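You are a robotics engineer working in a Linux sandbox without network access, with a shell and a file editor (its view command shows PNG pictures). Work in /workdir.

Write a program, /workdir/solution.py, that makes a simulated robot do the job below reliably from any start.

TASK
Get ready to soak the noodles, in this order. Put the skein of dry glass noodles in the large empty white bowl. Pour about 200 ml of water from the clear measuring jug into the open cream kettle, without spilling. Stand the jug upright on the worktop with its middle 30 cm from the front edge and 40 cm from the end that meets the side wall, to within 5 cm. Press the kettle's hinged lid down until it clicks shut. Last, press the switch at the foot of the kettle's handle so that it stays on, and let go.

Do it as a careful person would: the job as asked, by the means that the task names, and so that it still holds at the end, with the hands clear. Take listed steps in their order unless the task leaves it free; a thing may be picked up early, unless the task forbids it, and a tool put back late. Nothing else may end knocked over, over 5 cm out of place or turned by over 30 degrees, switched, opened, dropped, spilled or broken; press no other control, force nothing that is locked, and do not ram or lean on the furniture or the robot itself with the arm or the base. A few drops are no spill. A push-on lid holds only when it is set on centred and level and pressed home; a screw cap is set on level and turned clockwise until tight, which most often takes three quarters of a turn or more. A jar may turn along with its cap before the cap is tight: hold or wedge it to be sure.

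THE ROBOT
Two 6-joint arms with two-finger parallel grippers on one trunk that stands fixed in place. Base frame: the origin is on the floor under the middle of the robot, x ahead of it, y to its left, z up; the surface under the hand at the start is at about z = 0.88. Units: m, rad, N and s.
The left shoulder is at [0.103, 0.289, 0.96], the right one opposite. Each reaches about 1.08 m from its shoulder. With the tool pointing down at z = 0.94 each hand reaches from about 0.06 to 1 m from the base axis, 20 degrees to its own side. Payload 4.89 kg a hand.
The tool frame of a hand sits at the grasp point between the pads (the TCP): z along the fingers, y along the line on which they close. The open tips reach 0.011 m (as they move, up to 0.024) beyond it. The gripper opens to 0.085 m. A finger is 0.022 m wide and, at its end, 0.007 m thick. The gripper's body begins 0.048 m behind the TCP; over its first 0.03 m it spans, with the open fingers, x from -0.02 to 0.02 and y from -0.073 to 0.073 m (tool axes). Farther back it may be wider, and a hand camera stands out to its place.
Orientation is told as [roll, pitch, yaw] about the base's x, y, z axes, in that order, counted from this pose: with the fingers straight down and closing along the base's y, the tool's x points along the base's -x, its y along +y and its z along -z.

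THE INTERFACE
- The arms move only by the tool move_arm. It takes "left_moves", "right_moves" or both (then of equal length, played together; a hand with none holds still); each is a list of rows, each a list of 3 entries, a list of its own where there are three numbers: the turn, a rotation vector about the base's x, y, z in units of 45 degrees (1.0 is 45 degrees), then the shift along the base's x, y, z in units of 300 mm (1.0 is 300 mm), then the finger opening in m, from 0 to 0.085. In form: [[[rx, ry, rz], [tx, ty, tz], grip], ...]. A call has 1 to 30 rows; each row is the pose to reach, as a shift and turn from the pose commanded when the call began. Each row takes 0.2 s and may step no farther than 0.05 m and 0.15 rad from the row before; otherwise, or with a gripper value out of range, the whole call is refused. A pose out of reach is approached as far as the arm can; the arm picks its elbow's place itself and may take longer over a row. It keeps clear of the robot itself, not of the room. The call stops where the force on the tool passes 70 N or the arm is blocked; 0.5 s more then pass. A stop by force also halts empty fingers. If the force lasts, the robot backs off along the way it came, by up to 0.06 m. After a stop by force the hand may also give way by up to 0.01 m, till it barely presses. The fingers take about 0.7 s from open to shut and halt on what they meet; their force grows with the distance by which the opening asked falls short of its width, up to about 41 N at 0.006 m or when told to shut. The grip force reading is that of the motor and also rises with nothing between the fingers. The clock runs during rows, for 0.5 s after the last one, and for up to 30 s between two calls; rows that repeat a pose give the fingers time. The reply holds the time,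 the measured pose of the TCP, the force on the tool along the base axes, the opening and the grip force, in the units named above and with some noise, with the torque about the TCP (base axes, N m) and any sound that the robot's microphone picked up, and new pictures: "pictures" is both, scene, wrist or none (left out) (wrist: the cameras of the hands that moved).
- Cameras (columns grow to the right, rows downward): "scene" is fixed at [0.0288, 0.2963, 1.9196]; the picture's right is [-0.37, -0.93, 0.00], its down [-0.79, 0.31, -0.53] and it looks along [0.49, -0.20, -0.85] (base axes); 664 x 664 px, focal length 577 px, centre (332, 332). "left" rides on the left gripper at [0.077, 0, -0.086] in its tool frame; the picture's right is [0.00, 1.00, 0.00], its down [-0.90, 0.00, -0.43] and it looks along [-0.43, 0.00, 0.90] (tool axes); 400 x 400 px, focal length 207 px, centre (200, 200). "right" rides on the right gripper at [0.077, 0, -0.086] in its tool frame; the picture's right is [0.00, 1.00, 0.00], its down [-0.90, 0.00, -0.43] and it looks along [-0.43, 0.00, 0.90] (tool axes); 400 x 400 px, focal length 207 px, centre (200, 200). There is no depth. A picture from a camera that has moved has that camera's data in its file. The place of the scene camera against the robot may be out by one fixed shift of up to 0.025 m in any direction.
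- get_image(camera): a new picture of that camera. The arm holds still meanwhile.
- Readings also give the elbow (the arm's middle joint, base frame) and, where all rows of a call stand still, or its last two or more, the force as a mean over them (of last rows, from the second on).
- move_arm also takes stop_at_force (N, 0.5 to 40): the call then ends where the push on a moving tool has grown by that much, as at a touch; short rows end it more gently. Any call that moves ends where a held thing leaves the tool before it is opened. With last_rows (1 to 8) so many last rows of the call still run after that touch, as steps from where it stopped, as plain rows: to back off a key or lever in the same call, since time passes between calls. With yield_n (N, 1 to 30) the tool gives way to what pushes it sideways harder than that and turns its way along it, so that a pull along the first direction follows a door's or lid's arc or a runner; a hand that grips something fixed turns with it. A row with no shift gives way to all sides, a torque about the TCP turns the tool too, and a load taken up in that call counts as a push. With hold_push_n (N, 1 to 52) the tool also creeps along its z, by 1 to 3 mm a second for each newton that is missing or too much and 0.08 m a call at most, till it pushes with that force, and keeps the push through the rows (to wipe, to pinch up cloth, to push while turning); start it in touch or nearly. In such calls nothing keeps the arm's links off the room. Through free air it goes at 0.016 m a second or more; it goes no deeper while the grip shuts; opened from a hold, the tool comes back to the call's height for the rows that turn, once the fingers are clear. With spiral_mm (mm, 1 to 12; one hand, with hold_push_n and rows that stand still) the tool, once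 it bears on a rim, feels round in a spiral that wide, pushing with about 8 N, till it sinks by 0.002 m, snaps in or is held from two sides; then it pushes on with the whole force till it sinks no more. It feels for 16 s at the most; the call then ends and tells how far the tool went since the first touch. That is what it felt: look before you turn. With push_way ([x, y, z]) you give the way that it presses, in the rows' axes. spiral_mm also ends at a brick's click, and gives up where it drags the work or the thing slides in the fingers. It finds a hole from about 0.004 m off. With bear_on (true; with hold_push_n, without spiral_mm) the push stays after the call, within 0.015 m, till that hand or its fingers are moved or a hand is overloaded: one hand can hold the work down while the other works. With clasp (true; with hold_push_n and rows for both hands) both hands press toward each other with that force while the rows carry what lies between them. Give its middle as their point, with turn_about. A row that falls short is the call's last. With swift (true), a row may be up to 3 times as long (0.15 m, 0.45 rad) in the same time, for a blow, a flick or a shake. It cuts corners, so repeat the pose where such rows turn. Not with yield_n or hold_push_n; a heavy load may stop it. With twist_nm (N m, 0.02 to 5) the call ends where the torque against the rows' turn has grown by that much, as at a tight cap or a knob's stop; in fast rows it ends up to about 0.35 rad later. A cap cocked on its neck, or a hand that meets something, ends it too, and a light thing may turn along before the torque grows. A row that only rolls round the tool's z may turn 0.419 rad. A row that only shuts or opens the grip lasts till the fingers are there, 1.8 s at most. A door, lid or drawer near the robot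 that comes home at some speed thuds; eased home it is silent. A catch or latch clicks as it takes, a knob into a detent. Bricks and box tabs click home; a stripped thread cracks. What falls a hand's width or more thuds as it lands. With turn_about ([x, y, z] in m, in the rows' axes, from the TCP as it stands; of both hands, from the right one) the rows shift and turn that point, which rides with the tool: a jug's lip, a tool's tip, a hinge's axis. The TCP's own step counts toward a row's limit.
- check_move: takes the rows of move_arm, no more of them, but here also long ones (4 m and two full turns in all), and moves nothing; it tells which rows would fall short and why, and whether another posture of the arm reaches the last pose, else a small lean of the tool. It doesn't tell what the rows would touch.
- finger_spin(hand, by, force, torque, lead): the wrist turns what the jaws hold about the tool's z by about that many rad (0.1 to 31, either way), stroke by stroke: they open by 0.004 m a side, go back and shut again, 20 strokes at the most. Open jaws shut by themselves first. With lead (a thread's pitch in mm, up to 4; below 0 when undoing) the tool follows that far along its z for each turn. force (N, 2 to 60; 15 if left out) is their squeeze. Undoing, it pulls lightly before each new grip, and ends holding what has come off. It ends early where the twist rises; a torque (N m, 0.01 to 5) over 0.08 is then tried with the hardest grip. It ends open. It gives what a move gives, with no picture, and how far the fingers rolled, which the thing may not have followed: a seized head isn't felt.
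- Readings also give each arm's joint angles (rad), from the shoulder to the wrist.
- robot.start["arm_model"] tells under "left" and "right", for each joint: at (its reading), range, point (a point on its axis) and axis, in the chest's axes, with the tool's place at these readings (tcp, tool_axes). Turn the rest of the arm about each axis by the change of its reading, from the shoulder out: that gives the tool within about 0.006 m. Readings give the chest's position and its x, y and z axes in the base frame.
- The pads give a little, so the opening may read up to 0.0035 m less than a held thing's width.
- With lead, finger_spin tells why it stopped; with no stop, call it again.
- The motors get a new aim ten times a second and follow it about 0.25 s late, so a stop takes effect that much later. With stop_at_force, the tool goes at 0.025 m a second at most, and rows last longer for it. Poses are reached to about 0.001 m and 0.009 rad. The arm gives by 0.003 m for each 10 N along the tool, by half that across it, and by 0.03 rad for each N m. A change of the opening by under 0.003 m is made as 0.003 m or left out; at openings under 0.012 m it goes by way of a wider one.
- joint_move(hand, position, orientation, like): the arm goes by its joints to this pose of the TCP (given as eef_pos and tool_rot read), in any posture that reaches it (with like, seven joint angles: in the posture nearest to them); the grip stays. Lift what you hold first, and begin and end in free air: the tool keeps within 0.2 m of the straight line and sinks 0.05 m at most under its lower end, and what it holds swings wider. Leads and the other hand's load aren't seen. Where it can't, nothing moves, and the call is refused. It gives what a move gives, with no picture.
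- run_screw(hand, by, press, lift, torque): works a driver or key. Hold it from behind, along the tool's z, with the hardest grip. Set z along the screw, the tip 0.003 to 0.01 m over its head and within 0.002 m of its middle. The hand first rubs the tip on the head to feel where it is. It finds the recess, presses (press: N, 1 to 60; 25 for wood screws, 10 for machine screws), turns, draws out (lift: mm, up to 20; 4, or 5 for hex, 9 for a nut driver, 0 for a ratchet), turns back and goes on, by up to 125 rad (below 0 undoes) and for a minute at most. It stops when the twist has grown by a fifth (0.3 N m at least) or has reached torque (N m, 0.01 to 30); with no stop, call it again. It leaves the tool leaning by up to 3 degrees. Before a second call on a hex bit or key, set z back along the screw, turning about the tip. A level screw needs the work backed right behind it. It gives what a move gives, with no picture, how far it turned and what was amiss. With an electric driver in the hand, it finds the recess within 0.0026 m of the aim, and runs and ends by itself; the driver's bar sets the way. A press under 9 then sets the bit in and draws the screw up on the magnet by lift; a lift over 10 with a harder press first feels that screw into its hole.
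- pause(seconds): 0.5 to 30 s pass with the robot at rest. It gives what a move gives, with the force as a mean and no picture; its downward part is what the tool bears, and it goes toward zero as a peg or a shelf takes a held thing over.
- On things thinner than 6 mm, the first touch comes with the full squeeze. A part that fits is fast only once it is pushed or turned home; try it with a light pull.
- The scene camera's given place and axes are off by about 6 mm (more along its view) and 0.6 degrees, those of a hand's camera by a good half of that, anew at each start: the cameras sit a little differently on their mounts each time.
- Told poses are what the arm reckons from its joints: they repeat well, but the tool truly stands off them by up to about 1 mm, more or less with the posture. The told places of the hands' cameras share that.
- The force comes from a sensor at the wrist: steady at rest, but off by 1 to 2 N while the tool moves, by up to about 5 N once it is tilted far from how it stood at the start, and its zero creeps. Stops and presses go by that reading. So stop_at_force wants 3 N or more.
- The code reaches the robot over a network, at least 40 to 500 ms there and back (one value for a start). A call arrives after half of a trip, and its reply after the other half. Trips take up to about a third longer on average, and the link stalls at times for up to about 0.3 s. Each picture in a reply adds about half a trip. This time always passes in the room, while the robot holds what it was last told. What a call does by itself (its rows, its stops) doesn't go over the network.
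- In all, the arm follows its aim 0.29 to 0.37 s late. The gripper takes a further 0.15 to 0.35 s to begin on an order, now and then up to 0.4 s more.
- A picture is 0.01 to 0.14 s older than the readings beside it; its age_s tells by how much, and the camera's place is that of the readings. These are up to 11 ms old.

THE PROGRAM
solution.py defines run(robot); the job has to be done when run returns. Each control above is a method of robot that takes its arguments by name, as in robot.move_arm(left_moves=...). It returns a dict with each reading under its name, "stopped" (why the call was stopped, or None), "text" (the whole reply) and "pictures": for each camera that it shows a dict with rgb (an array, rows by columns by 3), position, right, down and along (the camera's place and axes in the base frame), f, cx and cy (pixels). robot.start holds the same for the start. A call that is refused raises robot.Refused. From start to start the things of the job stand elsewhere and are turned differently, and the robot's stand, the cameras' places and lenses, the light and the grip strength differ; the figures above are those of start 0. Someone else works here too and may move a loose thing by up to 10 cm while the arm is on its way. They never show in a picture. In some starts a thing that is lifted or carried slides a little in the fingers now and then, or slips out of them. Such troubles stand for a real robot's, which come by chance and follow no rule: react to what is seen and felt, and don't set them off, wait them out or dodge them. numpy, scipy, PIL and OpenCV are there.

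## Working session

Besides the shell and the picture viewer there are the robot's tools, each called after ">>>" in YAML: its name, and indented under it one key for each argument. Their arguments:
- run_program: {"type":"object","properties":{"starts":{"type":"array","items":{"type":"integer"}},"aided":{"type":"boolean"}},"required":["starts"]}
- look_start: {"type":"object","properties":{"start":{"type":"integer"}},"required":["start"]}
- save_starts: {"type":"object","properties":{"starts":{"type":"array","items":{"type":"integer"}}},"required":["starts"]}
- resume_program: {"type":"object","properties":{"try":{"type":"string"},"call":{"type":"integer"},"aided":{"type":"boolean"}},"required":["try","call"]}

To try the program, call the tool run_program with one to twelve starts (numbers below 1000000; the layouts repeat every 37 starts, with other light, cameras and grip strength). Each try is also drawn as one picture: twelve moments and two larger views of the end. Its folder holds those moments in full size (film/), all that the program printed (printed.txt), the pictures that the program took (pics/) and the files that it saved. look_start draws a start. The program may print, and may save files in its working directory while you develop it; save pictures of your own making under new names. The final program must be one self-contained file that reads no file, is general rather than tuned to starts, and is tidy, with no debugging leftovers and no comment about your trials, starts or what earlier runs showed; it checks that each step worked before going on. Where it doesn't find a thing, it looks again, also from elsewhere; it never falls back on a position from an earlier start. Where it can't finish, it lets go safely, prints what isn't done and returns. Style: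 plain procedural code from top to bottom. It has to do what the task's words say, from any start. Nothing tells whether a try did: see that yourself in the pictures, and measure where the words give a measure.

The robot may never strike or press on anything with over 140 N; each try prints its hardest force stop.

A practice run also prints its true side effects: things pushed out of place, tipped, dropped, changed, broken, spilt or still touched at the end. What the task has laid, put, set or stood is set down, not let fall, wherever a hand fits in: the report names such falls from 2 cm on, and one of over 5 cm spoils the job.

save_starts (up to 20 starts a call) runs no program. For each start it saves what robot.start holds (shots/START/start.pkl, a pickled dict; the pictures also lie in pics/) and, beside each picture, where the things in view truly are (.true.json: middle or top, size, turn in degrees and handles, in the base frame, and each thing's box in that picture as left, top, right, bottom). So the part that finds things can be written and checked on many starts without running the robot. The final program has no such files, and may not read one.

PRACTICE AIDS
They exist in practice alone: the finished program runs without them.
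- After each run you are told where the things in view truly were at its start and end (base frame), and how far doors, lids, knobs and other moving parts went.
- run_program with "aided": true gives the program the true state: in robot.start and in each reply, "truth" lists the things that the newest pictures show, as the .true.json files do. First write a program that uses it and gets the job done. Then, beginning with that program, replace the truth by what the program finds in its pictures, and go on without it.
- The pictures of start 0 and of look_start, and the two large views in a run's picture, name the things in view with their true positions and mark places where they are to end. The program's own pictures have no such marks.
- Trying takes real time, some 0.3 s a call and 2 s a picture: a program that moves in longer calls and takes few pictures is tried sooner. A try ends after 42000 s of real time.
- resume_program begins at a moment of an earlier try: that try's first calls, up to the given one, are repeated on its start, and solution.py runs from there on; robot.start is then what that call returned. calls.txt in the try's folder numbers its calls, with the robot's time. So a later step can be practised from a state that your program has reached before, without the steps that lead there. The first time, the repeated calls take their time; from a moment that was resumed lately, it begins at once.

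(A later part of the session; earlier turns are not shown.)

>>> run_program:
  starts: [0,6,14,35]
  aided: true

```text
start 0: the program ran to its end; ended at 190 s after 75 calls; force stops 0; side effects: none; picture: runs/012_start0/film.png
truly, at the start (base frame, m): skein of dry glass noodles middle [0.348, 0.353, 0.895], turned 150.0 degrees; soaking bowl middle [0.334, -0.258, 0.922], turned 4.0 degrees; measuring jug middle [0.51, 0.269, 0.952], turned 1.0 degrees; kettle middle [0.925, 0.367, 0.994], turned -70.0 degrees; worktop left of the sink top [0.45, -0.05, 0.88], turned -90.0 degrees; kettle lid middle [0.933, 0.347, 1.152], turned to 82.0 degrees (shut 0.0, open 82.0); kettle switch middle [0.842, 0.312, 0.918], turned to 0.0 degrees (shut 0.0, open 14.0)
truly, at the end (base frame, m): skein of dry glass noodles middle [0.333, -0.258, 0.926], turned 121.0 degrees; soaking bowl middle [0.334, -0.258, 0.922], turned 4.0 degrees; measuring jug middle [0.549, 0.259, 0.952], turned 90.0 degrees; kettle middle [0.925, 0.367, 0.994], turned -70.0 degrees; worktop left of the sink top [0.45, -0.05, 0.88], turned -90.0 degrees; kettle lid middle [0.933, 0.347, 1.152], turned to 81.9 degrees (shut 0.0, open 82.0); kettle switch middle [0.842, 0.312, 0.918], turned to 0.0 degrees (shut 0.0, open 14.0)
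truly, parts that move: kettle lid turns from 0 (shut) to 82 (open) degrees: 82 at the start, 81.9 to 82 on the way, 81.9 at the end; kettle switch turns from 0 (shut) to 14 (open) degrees: 0 at the start, 0 to 0 on the way, 0 at the end; kitchen scale tare button slides from 0 (shut) to 2 (open) mm: -0 at the start, -0 to -0 on the way, -0 at the end; second top drawer slides from 0 (shut) to 475 (open) mm: 0 at the start, 0 to 0 on the way, 0 at the end; induction plate heat dial turns from 210 (shut) to 0 (open) degrees: 210 at the start, 210 to 210 on the way, 210 at the end; second second drawer slides from 0 (shut) to 475 (open) mm: 0 at the start, 0 to 0 on the way, 0 at the end
F [-1.1, -0.6, -1.3] T [-0.09, 0.16, 0.04] w 0.01 41.5 
  t=151.8 l [0.8607, 0.5309, 1.2544] [1.291, -0.447, -0.683] F [-0.1, -1.0, -1.5] T [0.01, 0.16, 0.18] w 0.01 40.8 
  t=154.5 l [0.8547, 0.5501, 1.2434] [1.152, -0.618, -0.611] F [-0.4, -0.9, -0.7] T [0.06, 0.2, 0.16] w 0.01 40.4 
  t=159.7 l [0.6548, 0.5101, 1.2433] [1.152, -0.607, -0.604] F [-0.8, -1.3, -0.8] T [0.09, 0.15, 0.17] w 0.01 41.0 
  t=166.4 l [0.6292, 0.4287, 1.2015] [-0.007, -1.049, 0.309] F [-0.8, -0.9, -1.9] T [0.31, 0.11, 0.17] w 0.01 41.1 
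  t=167.4 l [0.6289, 0.4277, 1.2009] [0.007, -1.049, 0.298] F [-0.6, -0.8, -2.0] T [0.3, 0.11, 0.15] w 0.01 41.2 
  t=170.3 l [0.5384, 0.3394, 1.1803] [-0.079, -1.047, 0.063] F [-1.0, -0.8, -3.0] T [0.33, -0.07, 0.2] w 0.01 41.2 
  t=173.9 l [0.5388, 0.3399, 1.0175] [-0.064, -1.047, 0.052] F [-1.2, -1.2, -2.5] T [0.37, -0.07, 0.26] w 0.01 41.2 
 pic v17_stand_jug {'skein o': ([0.333, -0.258, 0.926], 121.0, 0), 'soaking': ([0.334, -0.258, 0.922], 4.0, 0), 'measuri': ([0.549, 0.259, 0.998], 90.0, 1)}
  t=178.5 l [0.5383, 0.3399, 0.9707] [-0.08, -1.045, 0.075] F [-0.6, -0.7, -1.6] T [0.29, -0.09, 0.19] w 0.01 40.8 !! ["stopped in row 18 (left hand): the force on the tool changed by as much as was asked; the commanded pose now lies on the row's lin"]
  t=180.3 l [0.538, 0.3396, 0.9707] [-0.078, -1.045, 0.073] F [-1.1, -0.8, -0.2] T [0.12, -0.09, 0.18] w 0.0221 0.0 
  t=181.8 l [0.5385, 0.3438, 0.9676] [-0.063, -1.049, 0.061] F [-1.1, -1.2, -0.4] T [0.13, -0.11, 0.24] w 0.03 0.0 
  t=183.6 l [0.4949, 0.3476, 0.9917] [-0.08, -1.045, 0.075] F [-0.7, -0.9, -0.7] T [0.11, -0.11, 0.21] w 0.03 0.1 
  t=184.5 l [0.4864, 0.3496, 0.9968] [-0.078, -1.045, 0.073] F [-1.2, -1.2, -0.6] T [0.14, -0.13, 0.23] w 0.03 0.1 !! ["left hand out of reach, approached as far as the arm can: row 1 (row 1: the arm would meet the robot's body; short by 0.016 m and "]
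  t=185.5 l [0.4865, 0.3495, 0.9968] [-0.078, -1.045, 0.073] F [-1.2, -1.3, -0.7] T [0.15, -0.15, 0.25] w 0.03 0.1 !! ["left hand out of reach, approached as far as the arm can: row 1 (row 1: the arm would meet the robot's body; short by 0.021 m and "]
Stopped: the left hand can't get to [0.451 0.36  1.017]. Not done: water into the kettle, jug to its place, lid shut, kettle switched on.
  t=187.4 l [0.4864, 0.3494, 1.1808] [-0.078, -1.044, 0.073] F [-0.9, -1.4, -0.6] T [0.15, -0.11, 0.25] w 0.03 0.1 
  t=190.4 l [0.5004, 0.3404, 1.5393] [-0.009, -1.036, 0.004] F [-1.0, -1.3, -0.7] T [0.14, -0.13, 0.24] w 0.03 0.0

start 6: the program ran to its end; ended at 294 s after 118 calls; force stops 0; side effects: none; picture: runs/012_start6/film.png
truly, at the start (base frame, m): skein of dry glass noodles middle [0.313, 0.241, 0.895], turned 134.0 degrees; soaking bowl middle [0.328, -0.15, 0.922], turned 12.0 degrees; measuring jug middle [0.445, 0.259, 0.952], turned -91.0 degrees; kettle middle [0.925, 0.317, 0.994], turned -70.0 degrees; worktop left of the sink top [0.45, -0.1, 0.88], turned -90.0 degrees; kettle lid middle [0.933, 0.297, 1.152], turned to 82.0 degrees (shut 0.0, open 82.0); kettle switch middle [0.842, 0.262, 0.918], turned to 0.0 degrees (shut 0.0, open 14.0)
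truly, at the end (base frame, m): skein of dry glass noodles middle [0.326, -0.15, 0.926], turned 116.0 degrees; soaking bowl middle [0.328, -0.15, 0.922], turned 12.0 degrees; measuring jug middle [0.549, 0.209, 0.952], turned 91.0 degrees; kettle middle [0.925, 0.317, 0.994], turned -70.0 degrees; worktop left of the sink top [0.45, -0.1, 0.88], turned -90.0 degrees; kettle lid middle [0.916, 0.344, 1.095], turned to -0.0 degrees (shut 0.0, open 82.0); kettle switch middle [0.843, 0.263, 0.909], turned to 14.0 degrees (shut 0.0, open 14.0)
truly, parts that move: kettle lid turns from 0 (shut) to 82 (open) degrees: 82 at the start, -0 to 82 on the way, -0 at the end; kettle switch turns from 0 (shut) to 14 (open) degrees: 0 at the start, 0 to 14 on the way, 14 at the end; second top drawer slides from 0 (shut) to 475 (open) mm: 0 at the start, 0 to 0 on the way, 0 at the end; kitchen scale tare button slides from 0 (shut) to 2 (open) mm: -0 at the start, -0 to -0 on the way, -0 at the end; induction plate heat dial turns from 210 (shut) to 0 (open) degrees: 210 at the start, 210 to 210 on the way, 210 at the end
.002, -0.606, 0.515] F [-2.7, 0.3, 1.6] T [-0.05, -0.3, -0.18] w 0.0 34.2 !! ['heard: click', "stopped in row 14 (left hand): the force on the tool changed by as much as was asked; the commanded pose now lies on the row's lin"]
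  t=268.4 l [0.8316, 0.2559, 0.9669] [-0.002, -0.606, 0.515] F [-2.1, -0.8, -1.0] T [0.13, -0.3, -0.06] w 0.0 35.1 
  t=270.0 l [0.7949, 0.2347, 1.0238] [0.003, -0.614, 0.518] F [-2.7, -0.4, -1.7] T [0.1, -0.39, -0.13] w 0.0 34.9 
 pic v25_switch_on {'skein o': ([0.326, -0.15, 0.926], 116.0, 3), 'soaking': ([0.328, -0.15, 0.922], 12.0, 0), 'measuri': ([0.549, 0.209, 0.952], 91.0, 0)}
lamp False -0.6011791 click
  t=272.1 l [0.7952, 0.2348, 1.1601] [0.003, -0.613, 0.518] F [-2.2, -0.7, -2.5] T [0.19, -0.42, -0.08] w 0.0 35.3 
  t=273.6 l [0.7464, 0.2865, 1.1437] [-0.003, -0.529, 0.34] F [-1.6, -0.6, -0.8] T [0.1, -0.25, -0.04] w 0.0851 0.0 
 pic v26_close_kettle000 {'skein o': ([0.326, -0.15, 0.926], 116.0, 3), 'soaking': ([0.328, -0.15, 0.922], 12.0, 0), 'measuri': ([0.549, 0.209, 0.952], 91.0, 0)}
SEE kettle [0.916 0.349] yaw -70 err [2. 3.] -0  merit [1.53, 0.29]
  t=276.4 l [0.7957, 0.236, 1.0238] [0.005, -0.609, 0.52] F [-2.1, -0.5, -0.7] T [0.06, -0.26, -0.08] w 0.0 35.0 
  t=278.3 l [0.8306, 0.2557, 0.9676] [-0.007, -0.607, 0.527] F [-2.6, -0.8, -1.3] T [0.12, -0.38, -0.08] w 0.0 35.6 
  t=281.8 l [0.8307, 0.2556, 0.9473] [-0.007, -0.607, 0.527] F [-2.8, -0.5, 1.8] T [-0.01, -0.23, -0.14] w 0.0 34.2 !! ["stopped in row 14 (left hand): the force on the tool changed by as much as was asked; the commanded pose now lies on the row's lin"]
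  t=284.9 l [0.8306, 0.2553, 0.9357] [-0.003, -0.607, 0.525] F [-2.2, -0.7, 0.7] T [0.05, -0.34, -0.09] w 0.0 35.3 !! ['heard: click', "stopped in row 12 (left hand): the force on the tool changed by as much as was asked; the commanded pose now lies on the row's lin"]
  t=286.0 l [0.8308, 0.256, 0.9671] [-0.003, -0.607, 0.525] F [-2.4, -0.7, -1.6] T [0.12, -0.37, -0.1] w 0.0 36.1 
  t=287.4 l [0.7958, 0.2352, 1.0243] [0.0, -0.615, 0.522] F [-2.2, -0.1, -1.0] T [0.06, -0.3, -0.14] w 0.0 35.1 
 pic v27_switch_on {'skein o': ([0.326, -0.15, 0.926], 116.0, 3), 'soaking': ([0.328, -0.15, 0.922], 12.0, 0), 'measuri': ([0.549, 0.209, 0.952], 91.0, 0)}
lamp True 0.8242626 click
  t=289.7 l [0.7961, 0.235, 1.1795] [0.002, -0.615, 0.52] F [-2.7, -0.2, -1.1] T [0.06, -0.35, -0.15] w 0.0 35.2 
  t=293.4 l [0.5001, 0.3398, 1.5401] [-0.005, -1.044, 0.005] F [-3.2, -0.8, -1.6] T [0.06, -0.43, 0.06] w 0.0 35.0

start 14: the program ran to its end; ended at 283 s after 101 calls; force stops 0; side effects: none; picture: runs/012_start14/film.png
truly, at the start (base frame, m): skein of dry glass noodles middle [0.521, 0.32, 0.895], turned -164.0 degrees; soaking bowl middle [0.469, -0.145, 0.922], turned -20.0 degrees; measuring jug middle [0.523, 0.156, 0.952], turned -69.0 degrees; kettle middle [1.025, 0.317, 0.994], turned -70.0 degrees; worktop left of the sink top [0.55, -0.1, 0.88], turned -90.0 degrees; kettle lid middle [1.033, 0.297, 1.152], turned to 82.0 degrees (shut 0.0, open 82.0); kettle switch middle [0.942, 0.262, 0.918], turned to 0.0 degrees (shut 0.0, open 14.0)
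truly, at the end (base frame, m): skein of dry glass noodles middle [0.469, -0.144, 0.926], turned 137.0 degrees; soaking bowl middle [0.469, -0.145, 0.922], turned -20.0 degrees; measuring jug middle [0.644, 0.209, 0.952], turned 91.0 degrees; kettle middle [1.025, 0.317, 0.994], turned -70.0 degrees; worktop left of the sink top [0.55, -0.1, 0.88], turned -90.0 degrees; kettle lid middle [1.016, 0.344, 1.095], turned to -0.0 degrees (shut 0.0, open 82.0); kettle switch middle [0.943, 0.262, 0.909], turned to 14.0 degrees (shut 0.0, open 14.0)
truly, parts that move: kettle lid turns from 0 (shut) to 82 (open) degrees: 82 at the start, -0 to 82 on the way, -0 at the end; kettle switch turns from 0 (shut) to 14 (open) degrees: 0 at the start, 0 to 14 on the way, 14 at the end; kitchen scale tare button slides from 0 (shut) to 2 (open) mm: -0 at the start, -0 to -0 on the way, -0 at the end; induction plate heat dial turns from 210 (shut) to 0 (open) degrees: 210 at the start, 210 to 210 on the way, 210 at the end; second second drawer slides from 0 (shut) to 475 (open) mm: 0 at the start, 0 to 0 on the way, 0 at the end
 -1.6, -0.6] T [0.04, 0.07, 0.34] w 0.0 34.1 
  t=249.4 l [0.9949, 0.352, 1.1824] [-0.005, -1.154, 0.353] F [3.4, -1.1, -0.7] T [0.03, 0.1, 0.32] w 0.0 34.9 
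  t=251.1 l [0.9959, 0.3556, 1.1667] [0.005, -0.871, 0.346] F [2.4, -0.9, -0.5] T [0.04, 0.17, 0.21] w 0.0 34.6 
  t=254.9 l [0.9955, 0.3561, 1.1496] [0.0, -0.878, 0.349] F [3.2, -0.8, 1.3] T [0.05, 0.07, 0.17] w 0.0 34.5 !! ["stopped in row 14 (left hand): the force on the tool changed by as much as was asked; the commanded pose now lies on the row's lin"]
  t=257.7 l [0.9953, 0.3572, 1.1459] [0.0, -0.883, 0.354] F [1.6, -0.3, 3.2] T [0.07, 0.25, 0.26] w 0.0 32.9 !! ['heard: click', "stopped in row 9 (left hand): the force on the tool changed by as much as was asked; the commanded pose now lies on the row's line"]
  t=258.9 l [0.9967, 0.3544, 1.1648] [0.011, -0.875, 0.338] F [2.0, -0.8, -0.7] T [0.04, 0.12, 0.17] w 0.0 34.0 
  t=260.8 l [0.8838, 0.314, 1.1645] [0.007, -0.878, 0.34] F [2.2, -0.4, -0.1] T [0.0, 0.19, 0.15] w 0.0 34.6 
STEP kettle switched on
  t=262.7 l [0.8434, 0.2865, 1.1452] [0.0, -0.518, 0.349] F [1.8, -0.7, 0.5] T [0.04, 0.29, 0.11] w 0.0853 0.1 
 pic v21_close_kettle000 {'skein o': ([0.469, -0.144, 0.926], 137.0, 1), 'soaking': ([0.469, -0.145, 0.922], -20.0, 0), 'measuri': ([0.644, 0.209, 0.952], 91.0, 0)}
SEE kettle [1.013 0.349] yaw -70 err [-1.  2.] 0  merit [1.73, 0.33]
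  t=265.7 l [0.8946, 0.2338, 1.0238] [-0.002, -0.609, 0.532] F [1.5, 0.3, -0.1] T [-0.07, 0.17, 0.05] w 0.0 32.5 
  t=267.8 l [0.9287, 0.2541, 0.9674] [0.005, -0.614, 0.52] F [1.5, -0.5, 0.2] T [0.0, 0.19, 0.1] w 0.0 32.7 
  t=272.8 l [0.9283, 0.2538, 0.9343] [0.002, -0.618, 0.524] F [1.4, -0.1, 1.4] T [-0.04, 0.16, 0.06] w 0.0 33.3 !! ['heard: click', "stopped in row 21 (left hand): the force on the tool changed by as much as was asked; the commanded pose now lies on the row's lin"]
  t=274.1 l [0.9285, 0.2548, 0.9667] [0.002, -0.616, 0.524] F [1.6, -0.1, -0.1] T [-0.03, 0.19, 0.07] w 0.0 33.0 
  t=275.8 l [0.8931, 0.2332, 1.0244] [0.002, -0.606, 0.524] F [0.8, 0.3, 0.3] T [-0.08, 0.12, 0.03] w 0.0 33.3 
 pic v22_switch_on {'skein o': ([0.469, -0.144, 0.926], 137.0, 1), 'soaking': ([0.469, -0.145, 0.922], -20.0, 0), 'measuri': ([0.644, 0.209, 0.952], 91.0, 0)}
lamp True 0.776495 click
  t=278.5 l [0.8939, 0.2332, 1.1798] [0.002, -0.604, 0.524] F [1.3, -0.1, -0.2] T [-0.03, 0.16, 0.05] w 0.0 32.6 
  t=282.7 l [0.4997, 0.3397, 1.5406] [-0.009, -1.051, 0.01] F [3.4, -1.6, -1.7] T [0.05, 0.03, 0.25] w 0.0 32.9

start 35: the program ran to its end; ended at 194 s after 77 calls; force stops 0; side effects: none; picture: runs/012_start35/film.png
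truly, at the start (base frame, m): skein of dry glass noodles middle [0.53, 0.329, 0.895], turned 36.0 degrees; soaking bowl middle [0.385, -0.29, 0.922], turned 39.0 degrees; measuring jug middle [0.453, 0.162, 0.952], turned -165.0 degrees; kettle middle [0.925, 0.317, 0.994], turned -70.0 degrees; worktop left of the sink top [0.45, -0.1, 0.88], turned -90.0 degrees; kettle lid middle [0.933, 0.297, 1.152], turned to 82.0 degrees (shut 0.0, open 82.0); kettle switch middle [0.842, 0.262, 0.918], turned to 0.0 degrees (shut 0.0, open 14.0)
truly, at the end (base frame, m): skein of dry glass noodles middle [0.385, -0.289, 0.926], turned -70.0 degrees; soaking bowl middle [0.385, -0.29, 0.922], turned 39.0 degrees; measuring jug middle [0.549, 0.208, 0.952], turned 90.0 degrees; kettle middle [0.925, 0.317, 0.994], turned -70.0 degrees; worktop left of the sink top [0.45, -0.1, 0.88], turned -90.0 degrees; kettle lid middle [0.933, 0.297, 1.152], turned to 81.9 degrees (shut 0.0, open 82.0); kettle switch middle [0.842, 0.262, 0.918], turned to 0.0 degrees (shut 0.0, open 14.0)
truly, parts that move: kettle lid turns from 0 (shut) to 82 (open) degrees: 82 at the start, 81.9 to 82 on the way, 81.9 at the end; kettle switch turns from 0 (shut) to 14 (open) degrees: 0 at the start, 0 to 0 on the way, 0 at the end; induction plate heat dial turns from 210 (shut) to 0 (open) degrees: 210 at the start, 210 to 210 on the way, 210 at the end; kitchen scale tare button slides from 0 (shut) to 2 (open) mm: -0 at the start, -0 to -0 on the way, -0 at the end
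5] T [-0.3, 0.27, -0.25] w 0.0099 24.7 
  t=155.1 l [0.8647, 0.4808, 1.2538] [1.29, -0.452, -0.691] F [-1.2, 0.6, -0.3] T [-0.21, 0.24, -0.16] w 0.0099 24.4 
  t=157.9 l [0.8585, 0.5012, 1.2427] [1.142, -0.616, -0.614] F [-0.9, 0.2, -0.6] T [-0.13, 0.23, -0.11] w 0.0099 24.5 
  t=163.1 l [0.6582, 0.4622, 1.2429] [1.143, -0.621, -0.614] F [-1.1, 0.8, -0.7] T [-0.11, 0.23, -0.17] w 0.0099 25.2 
  t=169.8 l [0.6341, 0.3786, 1.2018] [0.011, -1.051, 0.283] F [-1.0, 1.1, -1.0] T [0.05, 0.24, -0.18] w 0.0099 24.7 
  t=170.8 l [0.6336, 0.3779, 1.2012] [0.002, -1.045, 0.292] F [-1.2, 1.3, -1.0] T [0.04, 0.23, -0.22] w 0.0099 25.0 
  t=173.8 l [0.5395, 0.2886, 1.1805] [-0.086, -1.046, 0.075] F [-1.5, 1.3, -0.7] T [0.1, 0.21, -0.16] w 0.0099 25.0 
  t=177.4 l [0.5396, 0.2884, 1.0174] [-0.061, -1.047, 0.054] F [-1.3, 1.2, -0.4] T [0.12, 0.23, -0.15] w 0.0099 24.5 
 pic v18_stand_jug {'skein o': ([0.385, -0.289, 0.926], -70.0, 2), 'soaking': ([0.385, -0.29, 0.922], 39.0, 0), 'measuri': ([0.55, 0.208, 0.997], 90.0, 1)}
  t=181.9 l [0.5392, 0.2889, 0.9715] [-0.077, -1.045, 0.068] F [-1.2, 0.7, 0.4] T [0.03, 0.28, -0.1] w 0.0099 24.5 !! ["stopped in row 19 (left hand): the force on the tool changed by as much as was asked; the commanded pose now lies on the row's lin"]
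  t=183.7 l [0.5385, 0.2883, 0.9717] [-0.077, -1.047, 0.068] F [-1.3, 0.9, 1.7] T [-0.1, 0.16, -0.12] w 0.022 0.1 
  t=185.4 l [0.5391, 0.292, 0.9666] [-0.077, -1.047, 0.068] F [-1.5, 0.6, 1.9] T [-0.06, 0.18, -0.08] w 0.0301 0.0 
  t=187.2 l [0.4953, 0.2965, 0.9921] [-0.077, -1.047, 0.068] F [-1.1, 1.1, 1.2] T [-0.08, 0.15, -0.14] w 0.0301 0.1 
  t=188.3 l [0.4607, 0.3065, 1.0115] [-0.077, -1.047, 0.068] F [-1.2, 0.7, 1.4] T [-0.07, 0.15, -0.11] w 0.0301 0.0 !! ["left hand out of reach, approached as far as the arm can: row 2 (row 2: the arm would meet the robot's body; short by 0.011 m and "]
  t=189.3 l [0.461, 0.3064, 1.0116] [-0.077, -1.047, 0.068] F [-1.4, 0.8, 1.7] T [-0.08, 0.18, -0.12] w 0.0301 0.0 !! ["left hand out of reach, approached as far as the arm can: row 1 (row 1: the arm would meet the robot's body; short by 0.011 m and "]
Stopped: the left hand can't get to [0.452 0.309 1.017]. Not done: water into the kettle, jug to its place, lid shut, kettle switched on.
  t=191.1 l [0.4601, 0.3063, 1.1806] [-0.077, -1.045, 0.068] F [-1.1, 1.2, 1.4] T [-0.1, 0.14, -0.15] w 0.0301 0.0 
  t=194.1 l [0.5008, 0.3399, 1.5396] [-0.002, -1.051, 0.002] F [-1.0, 0.8, 1.8] T [-0.08, 0.21, -0.13] w 0.0301 0.1
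```

```bash
cd /workdir; for s in 0 6 14 35; do echo "=== $s"; grep -E "^(SEE|STEP|POUR|plan|in bowl|lamp|Stopped)|out of reach" runs/012_start$s/printed.txt | cut -c1-200; done
```

```text
=== 0
STEP finding the things
SEE corner [0.247 0.649] yaw 0  merit [2.27, 1.42, 1.32]
SEE bowl [ 0.334 -0.258] yaw 0 err [0. 0.] 0  merit [2.13, 0.59, 0.41]
SEE jug [0.493 0.269] yaw 1 err [-2.  0.] 0  merit [1.28, 1.26, 0.45, 0.36]
SEE skein [0.345 0.353] yaw 150 err [-3. -0.] -0  merit [1.79, 1.61, 0.86, 0.71]
SEE kettle [0.911 0.399] yaw -70 err [-3.  2.] -0  merit [1.89, 0.82]
SEE jug [0.492 0.269] yaw 2 err [-4.  1.] 1  merit [1.48, 0.96, 0.26, 0.23]
STEP skein into the bowl
plan_pick left 0.024 [ 0.  0. -1.]
SEE skein [0.346 0.353] yaw 150 err [-2. -0.] -0  merit [1.79, 1.76, 1.55, 1.04]
SEE skein [0.348 0.353] yaw 148 err [-0. -0.] -2  merit [1.69, 1.63, 1.55, 1.39]
plan_drop left 0.012 [ 0.  0. -1.]
SEE bowl [ 0.333 -0.257] yaw 0 err [-1.  1.] 0  merit [1.99, 0.46, 0.42]
SEE bowl [ 0.333 -0.258] yaw 0 err [-1.  0.] 0  merit [1.56, 0.41, 0.33]
in bowl True (np.float64(0.9924242424242424), np.float32(2.6407678))
STEP water into the kettle
SEE kettle [0.912 0.398] yaw -70 err [-2.  1.] 0  merit [1.83, 0.43]
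SEE jug [0.492 0.269] yaw 1 err [-4.  0.] -0  merit [1.49, 0.96, 0.26, 0.25]
plan_slide [1.600e-02 8.904e+01 0.000e+00] [0.53802897 0.16270619]
SEE jug [0.493 0.269] yaw 1 err [-2. -0.] 0  merit [1.39, 0.98, 0.28, 0.22]
SEE jug [0.533 0.166] yaw 89 err [-3.  0.] -0  merit [1.55, 0.91, 0.31, 0.24]
SEE level [0.535 0.166] yaw 89 ml 293 err [-1.  1.] -0  merit [1.99, 2.1, 1.87]
SEE level [0.535 0.166] yaw 89 ml 297 err [-1.  0.] -0  merit [1.52, 1.49, 1.55]
POUR water 293 keep 93 first 60.3 last 71.8 extra 0.0
SEE kettle [0.911 0.398] yaw -70 err [-3.  1.] -0  merit [1.85, 0.84]
  t=184.5 l [0.4864, 0.3496, 0.9968] [-0.078, -1.045, 0.073] F [-1.2, -1.2, -0.6] T [0.14, -0.13, 0.23] w 0.03 0.1 !! ["left hand out of reach, approached as far as the arm can: row 1 (row 1: the arm 
  t=185.5 l [0.4865, 0.3495, 0.9968] [-0.078, -1.045, 0.073] F [-1.2, -1.3, -0.7] T [0.15, -0.15, 0.25] w 0.03 0.1 !! ["left hand out of reach, approached as far as the arm can: row 1 (row 1: the arm 
Stopped: the left hand can't get to [0.451 0.36  1.017]. Not done: water into the kettle, jug to its place, lid shut, kettle switched on.
=== 6
STEP finding the things
SEE corner [0.253 0.601] yaw -0  merit [2.06, 1.33, 0.73]
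SEE bowl [ 0.328 -0.15 ] yaw 0 err [0. 0.] 0  merit [2.23, 0.55, 0.41]
SEE jug [0.446 0.273] yaw -91 err [ 1. -0.] 0  merit [1.07, 0.99, 0.4, 0.33]
SEE skein [0.314 0.24 ] yaw 131 err [ 1. -1.] -3  merit [1.64, 0.82, 0.63, 0.54]
SEE kettle [0.918 0.346] yaw -71 err [ 3. -0.] -1  merit [1.5, 0.48]
SEE jug [0.445 0.274] yaw -92 err [-0.  1.] -0  merit [1.55, 0.9, 0.26, 0.2]
STEP skein into the bowl
plan_pick left 0.018 [ 0.14 -0.16 -0.98]
SEE skein [0.312 0.241] yaw 134 err [-1.  0.] 0  merit [1.51, 1.51, 0.71, 0.69]
SEE skein NONE  merit [1.18, 1.09, 0.91, 0.65]
SEE skein [0.318 0.235] yaw 135 err [ 5. -6.] 1  merit [1.28, 0.88, 0.87, 0.62]
plan_pick left 0.017 [ 0.15 -0.15 -0.98]
SEE skein [0.312 0.241] yaw 135 err [-1. -0.] 1  merit [1.41, 1.41, 0.75, 0.66]
SEE skein [0.314 0.238] yaw 135 err [ 1. -3.] 1  merit [1.23, 1.13, 1.05, 0.77]
plan_drop left 0.01 [ 0.1  -0.18 -0.98]
SEE bowl [ 0.328 -0.151] yaw 0 err [ 0. -1.] 0  merit [1.5, 0.42, 0.32]
SEE bowl [ 0.328 -0.151] yaw 0 err [ 0. -1.] 0  merit [1.37, 0.35, 0.24]
in bowl True (np.float64(0.9621212121212122), np.float32(2.2583137))
STEP water into the kettle
SEE kettle [0.916 0.348] yaw -71 err [2. 2.] -1  merit [1.58, 0.31]
SEE jug [0.445 0.274] yaw -91 err [0. 1.] -0  merit [1.54, 0.93, 0.21, 0.2]
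plan_slide [1.300e-02 1.813e+02 0.000e+00] [0.54141087 0.11258413]
SEE jug [0.446 0.273] yaw -92 err [ 0. -0.] -1  merit [1.38, 0.92, 0.25, 0.24]
SEE jug [0.539 0.111] yaw 89 err [0. 0.] -0  merit [1.51, 0.87, 0.23, 0.23]
SEE level [0.542 0.11 ] yaw 89 ml 270 err [ 3. -0.] -0  merit [1.54, 1.84, 1.23]
SEE level [0.542 0.11 ] yaw 89 ml 271 err [ 3. -1.] -0  merit [1.36, 1.49, 1.22]
POUR water 270 keep 70 first 61.4 last 73.6 extra 0.0
SEE kettle [0.918 0.349] yaw -71 err [3. 2.] -1  merit [1.58, 0.72]
  t=219.6 l [0.4612, 0.3099, 1.0137] [-0.077, -1.047, 0.07] F [-3.7, -1.1, -1.6] T [0.06, -0.48, 0.12] w 0.0296 0.0 !! ["left hand out of reach, approached as far as the arm can: row 2 (row 2: the arm
SEE jug [0.55  0.194] yaw 91 err [ 0. -1.] 0  merit [1.58, 0.87, 0.22, 0.15]
SEE level [0.552 0.194] yaw 91 ml 85 err [ 2. -1.] 0  merit [1.55, 1.56, 1.53]
POURED 185 of 270
STEP jug to its place
STEP lid shut
SEE kettle [0.917 0.348] yaw -71 err [2. 2.] -1  merit [1.54, 0.34]
STEP kettle switched on
SEE kettle [0.916 0.348] yaw -70 err [2. 2.] -0  merit [1.57, 0.36]
lamp False -0.6011791 click
SEE kettle [0.916 0.349] yaw -70 err [2. 3.] -0  merit [1.53, 0.29]
lamp True 0.8242626 click
=== 14
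STEP finding the things
SEE corner [0.347 0.602] yaw -0  merit [1.73, 0.9, 0.47]
SEE bowl [ 0.465 -0.144] yaw 0 err [-4.  1.] 0  merit [2.07, 0.47, 0.4]
SEE jug [0.516 0.172] yaw -70 err [-2.  2.] -1  merit [1.0, 0.97, 0.33, 0.26]
SEE skein [0.518 0.322] yaw 18 err [-3.  2.] 2  merit [1.74, 1.74, 1.41, 0.92]
SEE kettle [1.01 0.35] yaw -71 err [-5.  4.] -1  merit [1.28, 0.36]
SEE jug [0.516 0.171] yaw -68 err [-1.  2.] 1  merit [1.54, 0.83, 0.24, 0.14]
STEP skein into the bowl
plan_pick left 0.021 [-0.2  -0.07 -0.98]
SEE skein [0.521 0.32 ] yaw 17 err [ 0. -0.] 1  merit [1.9, 1.9, 1.3, 1.21]
SEE skein [0.52  0.319] yaw 14 err [-1. -1.] -2  merit [1.44, 1.44, 1.44, 0.83]
plan_drop left 0.012 [-0.14  0.15 -0.98]
SEE bowl [ 0.469 -0.144] yaw 0 err [0. 1.] 0  merit [1.69, 0.51, 0.49]
SEE bowl [ 0.469 -0.144] yaw 0 err [0. 1.] 0  merit [1.99, 0.31, 0.29]
in bowl True (np.float64(0.8825757575757576), np.float32(2.1837163))
STEP water into the kettle
SEE kettle [1.013 0.349] yaw -70 err [-1.  2.] 0  merit [1.78, 0.43]
SEE jug [0.517 0.171] yaw -68 err [-1.  2.] 1  merit [1.52, 0.91, 0.23, 0.15]
plan_slide [1.4000e-02 1.5791e+02 0.0000e+00] [0.53515345 0.1738204 ]
SEE jug [0.517 0.172] yaw -69 err [-1.  2.] 0  merit [1.51, 0.94, 0.2, 0.18]
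SEE jug [0.531 0.178] yaw 89 err [-1.  1.] 1  merit [1.5, 0.87, 0.25, 0.24]
SEE level [0.533 0.177] yaw 89 ml 283 err [0. 1.] 1  merit [2.32, 2.33, 2.32]
SEE level [0.534 0.177] yaw 89 ml 285 err [1. 0.] 1  merit [1.69, 1.68, 1.7]
POUR water 283 keep 83 first 60.8 last 72.6 extra 0.0
SEE kettle [1.012 0.348] yaw -70 err [-3.  2.] 0  merit [1.84, 0.52]
SEE jug [0.643 0.196] yaw 92 err [-2.  1.] 1  merit [1.69, 0.82, 0.19, 0.18]
SEE level [0.645 0.195] yaw 92 ml 85 err [0. 1.] 1  merit [2.05, 1.99, 2.11]
POURED 198 of 283
STEP jug to its place
STEP lid shut
SEE kettle [1.013 0.349] yaw -70 err [-1.  2.] -0  merit [1.73, 0.32]
STEP kettle switched on
SEE kettle [1.013 0.349] yaw -70 err [-1.  2.] 0  merit [1.73, 0.33]
lamp True 0.776495 click
=== 35
STEP finding the things
SEE corner [0.25  0.599] yaw -0  merit [2.05, 1.22, 0.69]
SEE bowl [ 0.383 -0.291] yaw 0 err [-2. -1.] 0  merit [2.99, 0.54, 0.43]
SEE jug [0.466 0.165] yaw -165 err [-2. -1.] 0  merit [1.19, 1.12, 0.52, 0.39]
SEE skein NONE  merit [1.03, 0.99, 0.78, 0.71]
SEE skein [0.53  0.328] yaw 38 err [ 0. -1.] 2  merit [1.78, 1.78, 1.73, 0.72]
SEE kettle [0.916 0.347] yaw -70 err [2. 0.] -0  merit [1.65, 0.32]
SEE jug [0.466 0.166] yaw -165 err [-1.  0.] 0  merit [1.94, 1.0, 0.32, 0.23]
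STEP skein into the bowl
plan_pick left 0.024 [ 0.  0. -1.]
SEE skein [0.531 0.328] yaw 35 err [ 1. -1.] -1  merit [1.85, 1.85, 1.67, 0.98]
SEE skein [0.531 0.33 ] yaw 42 err [1. 1.] 6  merit [1.55, 1.55, 1.55, 1.49]
plan_drop left 0.012 [ 0.  0. -1.]
SEE bowl [ 0.385 -0.29 ] yaw 0 err [-0.  0.] 0  merit [2.07, 0.55, 0.38]
SEE bowl [ 0.385 -0.29 ] yaw 0 err [0. 0.] 0  merit [1.77, 0.46, 0.41]
in bowl True (np.float64(0.9545454545454546), np.float32(2.5327246))
STEP water into the kettle
SEE kettle [0.915 0.347] yaw -70 err [1. 1.] -0  merit [1.8, 0.37]
SEE jug [0.466 0.166] yaw -165 err [-1.  0.] 0  merit [1.89, 1.02, 0.28, 0.23]
plan_slide [ 1.3000e-02 -1.0543e+02  1.8000e+02] [0.53890122 0.11152852]
SEE jug [0.467 0.166] yaw -164 err [0. 0.] 1  merit [0.99, 0.78, 0.24, 0.23]
SEE jug [0.54  0.113] yaw 90 err [-1. -0.] -1  merit [1.63, 0.92, 0.29, 0.26]
SEE level [0.542 0.113] yaw 90 ml 301 err [ 0. -1.] -1  merit [2.01, 2.19, 1.84]
SEE level [0.542 0.113] yaw 90 ml 302 err [ 0. -1.] -1  merit [1.56, 1.67, 1.45]
POUR water 301 keep 101 first 59.9 last 71.2 extra 0.0
SEE kettle [0.915 0.347] yaw -70 err [1. 0.] -0  merit [1.83, 0.72]
  t=188.3 l [0.4607, 0.3065, 1.0115] [-0.077, -1.047, 0.068] F [-1.2, 0.7, 1.4] T [-0.07, 0.15, -0.11] w 0.0301 0.0 !! ["left hand out of reach, approached as far as the arm can: row 2 (row 2: the arm
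  t=189.3 l [0.461, 0.3064, 1.0116] [-0.077, -1.047, 0.068] F [-1.4, 0.8, 1.7] T [-0.08, 0.18, -0.12] w 0.0301 0.0 !! ["left hand out of reach, approached as far as the arm can: row 1 (row 1: the arm 
Stopped: the left hand can't get to [0.452 0.309 1.017]. Not done: water into the kettle, jug to its place, lid shut, kettle switched on.
```

```bash
cd /workdir && sed -n '/STEP water/,$p' runs/012_start6/printed.txt | cut -c1-215 | sed "s/'skein o.*'measuri'/J/" | head -120
```

```text
STEP water into the kettle
  t=65.2 l [0.3283, -0.1519, 1.1601] [0.009, -0.209, -1.045] F [-0.8, 0.7, -0.1] T [-0.11, -0.11, 0.01] w 0.0681 0.1 
  t=71.0 l [0.7479, 0.2884, 1.1442] [-0.005, -0.52, 0.33] F [-1.9, -0.7, -1.2] T [0.11, -0.31, -0.01] w 0.0847 0.1 
 pic v12_close_kettle000 {J: ([0.445, 0.259, 0.952], -91.0, 0)}
SEE kettle [0.916 0.348] yaw -71 err [2. 2.] -1  merit [1.58, 0.31]
  t=72.8 l [0.7468, 0.2883, 1.1799] [-0.003, -0.522, 0.328] F [-1.3, -0.1, -1.2] T [0.06, -0.24, -0.07] w 0.0847 0.0 
  t=75.9 l [0.4757, 0.2745, 1.1794] [-0.003, 0.0, -0.002] F [0.4, -0.1, -0.6] T [0.01, 0.07, 0.02] w 0.0847 0.0 
 pic v13_close_jug000 {J: ([0.445, 0.259, 0.952], -91.0, 0)}
SEE jug [0.445 0.274] yaw -91 err [0. 1.] -0  merit [1.54, 0.93, 0.21, 0.2]
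plan_slide [1.300e-02 1.813e+02 0.000e+00] [0.54141087 0.11258413]
  t=80.6 l [0.4431, 0.1817, 1.1053] [0.002, 0.002, -1.588] F [0.2, 0.6, 0.0] T [-0.09, 0.07, 0.01] w 0.0599 0.0 
 pic v14_close_jug110 {J: ([0.445, 0.259, 0.952], -91.0, 0)}
SEE jug [0.446 0.273] yaw -92 err [ 0. -0.] -1  merit [1.38, 0.92, 0.25, 0.24]
  t=82.4 l [0.4433, 0.1818, 1.0548] [0.0, -0.007, -1.6] F [0.0, -0.2, 0.4] T [0.05, -0.01, 0.04] w 0.0599 0.1 
  t=85.7 l [0.4427, 0.1809, 0.9952] [0.0, 0.001, -1.6] F [-0.6, -0.3, -0.2] T [0.05, -0.1, 0.01] w 0.0599 0.0 
  t=88.2 l [0.4427, 0.1809, 0.9953] [0.002, 0.003, -1.599] F [0.4, -0.7, 0.2] T [-0.04, 0.11, -0.02] w 0.0218 44.1 
  t=95.1 l [0.5173, 0.1025, 0.9979] [0.004, 0.003, -1.321] F [-2.0, -0.1, -1.9] T [0.11, -0.1, 0.08] w 0.0218 44.2 
  t=102.0 l [0.6115, 0.1718, 0.9977] [-0.003, -0.002, 0.7] F [1.1, 0.5, -1.0] T [0.01, 0.26, -0.06] w 0.0218 43.9 
  t=107.7 l [0.5414, 0.2046, 0.9958] [-0.002, 0.005, 1.574] F [-0.1, 1.3, 0.6] T [-0.07, -0.03, 0.01] w 0.0218 44.1 
  t=109.8 l [0.5414, 0.2044, 0.995] [-0.002, 0.004, 1.574] F [0.2, 0.3, 0.0] T [-0.04, 0.04, 0.01] w 0.0603 0.0 
  t=111.5 l [0.5413, 0.2045, 1.1003] [-0.002, 0.004, 1.574] F [-0.1, 0.4, -0.5] T [-0.05, 0.02, -0.02] w 0.0603 0.1 
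  t=113.0 l [0.5417, 0.2045, 1.1799] [-0.002, 0.004, 1.574] F [-0.5, 0.3, -0.5] T [-0.02, -0.06, -0.02] w 0.0603 0.2 
  t=117.1 l [0.5714, 0.1124, 1.1802] [0.0, -0.005, -0.001] F [-0.1, -0.2, 0.2] T [0.02, 0.01, 0.0] w 0.0851 0.1 
 pic v15_close_jug000 {J: ([0.539, 0.125, 0.952], 89.0, 0)}
SEE jug [0.539 0.111] yaw 89 err [0. 0.] -0  merit [1.51, 0.87, 0.23, 0.23]
  t=120.3 l [0.4401, 0.1333, 1.1203] [-0.011, -0.876, -0.016] F [-2.1, -1.1, -2.1] T [0.09, -0.42, 0.13] w 0.0851 0.1 
  t=121.6 l [0.4391, 0.1334, 1.0532] [0.007, -0.868, -0.028] F [-2.7, 0.6, -0.7] T [-0.03, -0.33, -0.07] w 0.0851 0.0 
  t=125.3 l [0.4397, 0.1334, 0.9842] [0.005, -0.876, -0.035] F [-2.2, -0.2, -1.3] T [0.03, -0.33, 0.02] w 0.0851 0.1 
 pic v16_measure_water {J: ([0.539, 0.125, 0.952], 89.0, 0)}
SEE level [0.542 0.11 ] yaw 89 ml 270 err [ 3. -0.] -0  merit [1.54, 1.84, 1.23]
  t=128.0 l [0.4748, 0.2176, 1.0154] [0.0, -1.04, -0.026] F [-3.0, -0.7, -2.1] T [0.05, -0.48, 0.08] w 0.0314 0.1 
  t=129.1 l [0.492, 0.2098, 0.9954] [-0.002, -1.049, -0.023] F [-3.3, 0.1, -1.3] T [0.02, -0.39, -0.03] w 0.0314 0.1 
 pic v17_take_jug {J: ([0.539, 0.125, 0.952], 89.0, 0)}
SEE level [0.542 0.11 ] yaw 89 ml 271 err [ 3. -1.] -0  merit [1.36, 1.49, 1.22]
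  t=132.5 l [0.5346, 0.2089, 0.9704] [-0.004, -1.049, -0.023] F [-4.7, 0.4, -1.5] T [0.0, -0.5, 0.01] w 0.0314 0.0 
  t=134.2 l [0.5351, 0.2037, 0.9703] [-0.004, -1.049, -0.024] F [-3.7, -0.1, -2.0] T [0.03, -0.49, 0.04] w 0.0215 0.1 
  t=136.3 l [0.5347, 0.2034, 0.9711] [-0.04, -1.051, 0.007] F [-3.1, -0.5, 0.9] T [-0.6, -0.49, 0.03] w 0.01 44.1 
  t=142.8 l [0.5356, 0.2053, 1.1793] [0.047, -1.042, -0.059] F [-3.8, -1.0, -6.0] T [0.45, -0.49, 0.09] w 0.01 44.1 
POUR water 270 keep 70 first 61.4 last 73.6 extra 0.0
  t=146.0 l [0.6262, 0.2477, 1.1803] [-0.005, -1.046, 0.002] F [-3.3, -0.9, -6.6] T [0.43, -0.51, 0.09] w 0.01 43.7 
 pic v18_pour {J: ([0.635, 0.167, 1.159], 89.0, 2)}
SEE kettle [0.918 0.349] yaw -71 err [3. 2.] -1  merit [1.58, 0.72]
  t=150.3 l [0.636, 0.3795, 1.2011] [0.006, -1.051, 0.283] F [-3.2, -2.0, -6.0] T [0.56, -0.31, 0.08] w 0.01 43.2 
  t=157.2 l [0.6613, 0.4602, 1.2443] [1.159, -0.602, -0.635] F [-3.5, -0.9, -5.9] T [0.29, -0.24, -0.28] w 0.01 43.7 
  t=163.7 l [0.8616, 0.5001, 1.2442] [1.168, -0.599, -0.632] F [-3.5, -1.3, -5.6] T [0.27, -0.21, -0.24] w 0.01 43.7 
 pic v19_pour {J: ([0.881, 0.468, 1.169], 105.0, 52)}
  t=171.0 l [0.8687, 0.4759, 1.2576] [1.319, -0.407, -0.707] F [-3.9, 0.2, -5.4] T [0.17, -0.15, -0.47] w 0.01 43.8 
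  t=176.7 l [0.8764, 0.4513, 1.2676] [1.426, -0.248, -0.742] F [-4.5, -0.2, -3.3] T [0.04, -0.07, -0.51] w 0.01 44.1 
  t=184.5 l [0.8676, 0.4782, 1.2561] [1.305, -0.419, -0.703] F [-3.8, -0.8, -3.1] T [0.11, -0.15, -0.33] w 0.01 43.6 
  t=187.6 l [0.8616, 0.5005, 1.2442] [1.164, -0.602, -0.633] F [-3.4, -0.7, -3.2] T [0.15, -0.17, -0.29] w 0.01 43.7 
  t=192.9 l [0.6611, 0.4605, 1.2439] [1.164, -0.6, -0.635] F [-3.0, 0.2, -4.1] T [0.21, -0.25, -0.37] w 0.01 43.9 
  t=199.8 l [0.6362, 0.38, 1.2014] [0.01, -1.051, 0.276] F [-4.0, -0.3, -3.6] T [0.27, -0.35, -0.15] w 0.0096 43.4 
  t=200.9 l [0.6362, 0.3791, 1.202] [0.007, -1.045, 0.279] F [-3.1, 0.2, -3.7] T [0.21, -0.29, -0.18] w 0.0096 43.7 
  t=204.0 l [0.5415, 0.2894, 1.1798] [-0.077, -1.045, 0.071] F [-2.8, -0.6, -4.2] T [0.23, -0.43, 0.07] w 0.0096 43.3 
  t=207.7 l [0.5421, 0.2893, 1.0176] [-0.065, -1.045, 0.054] F [-3.6, -0.3, -3.5] T [0.22, -0.42, 0.04] w 0.0096 43.9 
 pic v20_stand_jug {J: ([0.549, 0.208, 0.996], 91.0, 1)}
  t=212.5 l [0.5421, 0.2898, 0.973] [-0.077, -1.051, 0.065] F [-3.7, -0.6, -1.2] T [0.12, -0.33, 0.04] w 0.0096 43.6 !! ["stopped in row 18 (left hand): the force on the tool changed by as much as was asked; the com
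  t=214.4 l [0.5422, 0.2898, 0.973] [-0.079, -1.049, 0.064] F [-2.7, -0.7, -1.8] T [0.04, -0.42, 0.09] w 0.0215 0.1 
  t=216.2 l [0.5415, 0.2941, 0.9678] [-0.079, -1.049, 0.064] F [-3.3, -2.0, -1.9] T [0.11, -0.47, 0.25] w 0.0296 0.0 
  t=218.1 l [0.4992, 0.2978, 0.9912] [-0.079, -1.051, 0.064] F [-3.4, -0.7, -1.8] T [0.06, -0.46, 0.07] w 0.0296 0.1 
  t=219.6 l [0.4612, 0.3099, 1.0137] [-0.077, -1.047, 0.07] F [-3.7, -1.1, -1.6] T [0.06, -0.48, 0.12] w 0.0296 0.0 !! ["left hand out of reach, approached as far as the arm can: row 2 (row 2: the arm would meet the
  t=221.5 l [0.4612, 0.3092, 1.18] [-0.077, -1.045, 0.07] F [-3.2, -0.5, -1.2] T [0.02, -0.37, 0.04] w 0.0296 0.1 
  t=224.4 l [0.5805, 0.1928, 1.1804] [-0.005, -0.002, 0.0] F [-0.5, -0.4, 0.3] T [0.07, -0.07, -0.01] w 0.0851 0.0 
 pic v21_close_jug000 {J: ([0.549, 0.209, 0.952], 91.0, 0)}
SEE jug [0.55  0.194] yaw 91 err [ 0. -1.] 0  merit [1.58, 0.87, 0.22, 0.15]
  t=227.7 l [0.4501, 0.2117, 1.1196] [0.003, -0.871, 0.021] F [-2.7, -0.3, -1.2] T [0.03, -0.37, 0.01] w 0.0851 0.1 
  t=229.0 l [0.4495, 0.2119, 1.0538] [0.002, -0.871, 0.021] F [-3.0, 0.3, -1.1] T [-0.03, -0.39, -0.06] w 0.0851 0.1 
  t=232.7 l [0.4492, 0.2119, 0.9842] [0.002, -0.876, 0.014] F [-3.3, -0.7, -0.5] T [0.06, -0.36, 0.02] w 0.0851 0.1 
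 pic v22_measure_water {J: ([0.549, 0.209, 0.952], 91.0, 0)}
SEE level [0.552 0.194] yaw 91 ml 85 err [ 2. -1.] 0  merit [1.55, 1.56, 1.53]
POURED 185 of 270
STEP jug to its place
STEP lid shut
  t=235.3 l [0.4496, 0.2119, 1.16] [0.002, -0.874, 0.014] F [-2.3, 0.0, -2.0] T [0.02, -0.45, -0.04] w 0.0851 0.1 
  t=238.8 l [0.7464, 0.2888, 1.1433] [-0.003, -0.524, 0.34] F [-1.7, 0.0, -0.8] T [-0.01, -0.27, -0.06] w 0.0851 0.0 
 pic v23_close_kettle000 {J: ([0.549, 0.209, 0.952], 91.0, 0)}
SEE kettle [0.917 0.348] yaw -71 err [2. 2.] -1  merit [1.54, 0.34]
  t=241.4 l [0.8011, 0.205, 1.2137] [0.009, -1.149, 0.33] F [-3.6, -0.3, -1.4] T [0.06, -0.35, -0.16] w 0.0 34.9 
  t=243.3 l [0.9333, 0.2514, 1.2136] [-0.002, -1.152, 0.342] F [-3.2, -0.5, -2.0] T [0.11, -0.41, -0.11] w 0.0 35.4 
  t=248.9 l [0.8973, 0.3519, 1.1805] [-0.004, -1.155, 0.342] F [-3.1, -0.5, -1.3] T [0.09, -0.33, -0.12] w 0.0 35.5 
  t=250.4 l [0.899, 0.3556, 1.1675] [-0.004, -0.875, 0.346] F [-2.9, -0.4, -0.3] T [0.03, -0.27, -0.11] w 0.0 35.3 
  t=254.3 l [0.8996, 0.3564, 1.1466] [0.004, -0.883, 0.342] F [-3.0, 0.1, 0.2] T [0.0, -0.28, -0.17] w 0.0 35.3 !! ['heard: click', "stopped in row 16 (left hand): the force on the tool changed by as much as was ask
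  t=255.4 l [0.899, 0.3551, 1.1669] [-0.003, -0.869, 0.347] F [-3.5, -1.1, -1.4] T [0.15, -0.44, -0.05] w 0.0 35.5 
  t=257.3 l [0.785, 0.3151, 1.1672] [0.0, -0.872, 0.342] F [-2.9, 0.0, -1.7] T [0.06, -0.44, -0.14] w 0.0 35.7 
STEP kettle switched on
  t=259.0 l [0.7467, 0.2882, 1.1436] [0.003, -0.531, 0.34] F [-2.5, -0.1, -1.0] T [0.05, -0.37, -0.09] w 0.0847 0.1 
 pic v24_close_kettle000 {J: ([0.549, 0.209, 0.952], 91.0, 0)}
SEE kettle [0.916 0.348] yaw -70 err [2. 2.] -0  merit [1.57, 0.36]
  t=261.9 l [0.7956, 0.2344, 1.0239] [-0.002, -0.606, 0.515] F [-2.4, 0.0, -1.7] T [0.05, -0.39, -0.11] w 0.0 35.6 
  t=263.8 l [0.8311, 0.2554, 0.9672] [-0.002, -0.606, 0.515] F [-1.7, -0.1, -1.0] T [0.05, -0.26, -0.08] w 0.0 35.2 
  t=267.3 l [0.8306, 0.2549, 0.947] [-0.002, -0.606, 0.515] F [-2.7, 0.3, 1.6] T [-0.05, -0.3, -0.18] w 0.0 34.2 !! ['heard: click', "stopped in row 14 (left hand): the force on the tool changed by as much as was as
  t=268.4 l [0.8316, 0.2559, 0.9669] [-0.002, -0.606, 0.515] F [-2.1, -0.8, -1.0] T [0.13, -0.3, -0.06] w 0.0 35.1 
  t=270.0 l [0.7949, 0.2347, 1.0238] [0.003, -0.614, 0.518] F [-2.7, -0.4, -1.7] T [0.1, -0.39, -0.13] w 0.0 34.9 
 pic v25_switch_on {J: ([0.549, 0.209, 0.952], 91.0, 0)}
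lamp False -0.6011791 click
  t=272.1 l [0.7952, 0.2348, 1.1601] [0.003, -0.613, 0.518] F [-2.2, -0.7, -2.5] T [0.19, -0.42, -0.08] w 0.0 35.3 
  t=273.6 l [0.7464, 0.2865, 1.1437] [-0.003, -0.529, 0.34] F [-1.6, -0.6, -0.8] T [0.1, -0.25, -0.04] w 0.0851 0.0 
 pic v26_close_kettle000 {J: ([0.549, 0.209, 0.952], 91.0, 0)}
SEE kettle [0.916 0.349] yaw -70 err [2. 3.] -0  merit [1.53, 0.29]
  t=276.4 l [0.7957, 0.236, 1.0238] [0.005, -0.609, 0.52] F [-2.1, -0.5, -0.7] T [0.06, -0.26, -0.08] w 0.0 35.0 
  t=278.3 l [0.8306, 0.2557, 0.9676] [-0.007, -0.607, 0.527] F [-2.6, -0.8, -1.3] T [0.12, -0.38, -0.08] w 0.0 35.6 
  t=281.8 l [0.8307, 0.2556, 0.9473] [-0.007, -0.607, 0.527] F [-2.8, -0.5, 1.8] T [-0.01, -0.23, -0.14] w 0.0 34.2 !! ["stopped in row 14 (left hand): the force on the tool changed by as much as was asked; the comm
  t=284.9 l [0.8306, 0.2553, 0.9357] [-0.003, -0.607, 0.525] F [-2.2, -0.7, 0.7] T [0.05, -0.34, -0.09] w 0.0 35.3 !! ['heard: click', "stopped in row 12 (left hand): the force on the tool changed by as much as was 
  t=286.0 l [0.8308, 0.256, 0.9671] [-0.003, -0.607, 0.525] F [-2.4, -0.7, -1.6] T [0.12, -0.37, -0.1] w 0.0 36.1 
  t=287.4 l [0.7958, 0.2352, 1.0243] [0.0, -0.615, 0.522] F [-2.2, -0.1, -1.0] T [0.06, -0.3, -0.14] w 0.0 35.1 
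 pic v27_switch_on {J: ([0.549, 0.209, 0.952], 91.0, 0)}
lamp True 0.8242626 click
  t=289.7 l [0.7961, 0.235, 1.1795] [0.002, -0.615, 0.52] F [-2.7, -0.2, -1.1] T [0.06, -0.35, -0.15] w 0.0 35.2 
  t=293.4 l [0.5001, 0.3398, 1.5401] [-0.005, -1.044, 0.005] F [-3.2, -0.8, -1.6] T [0.06, -0.43, 0.06] w 0.0 35.0 
```

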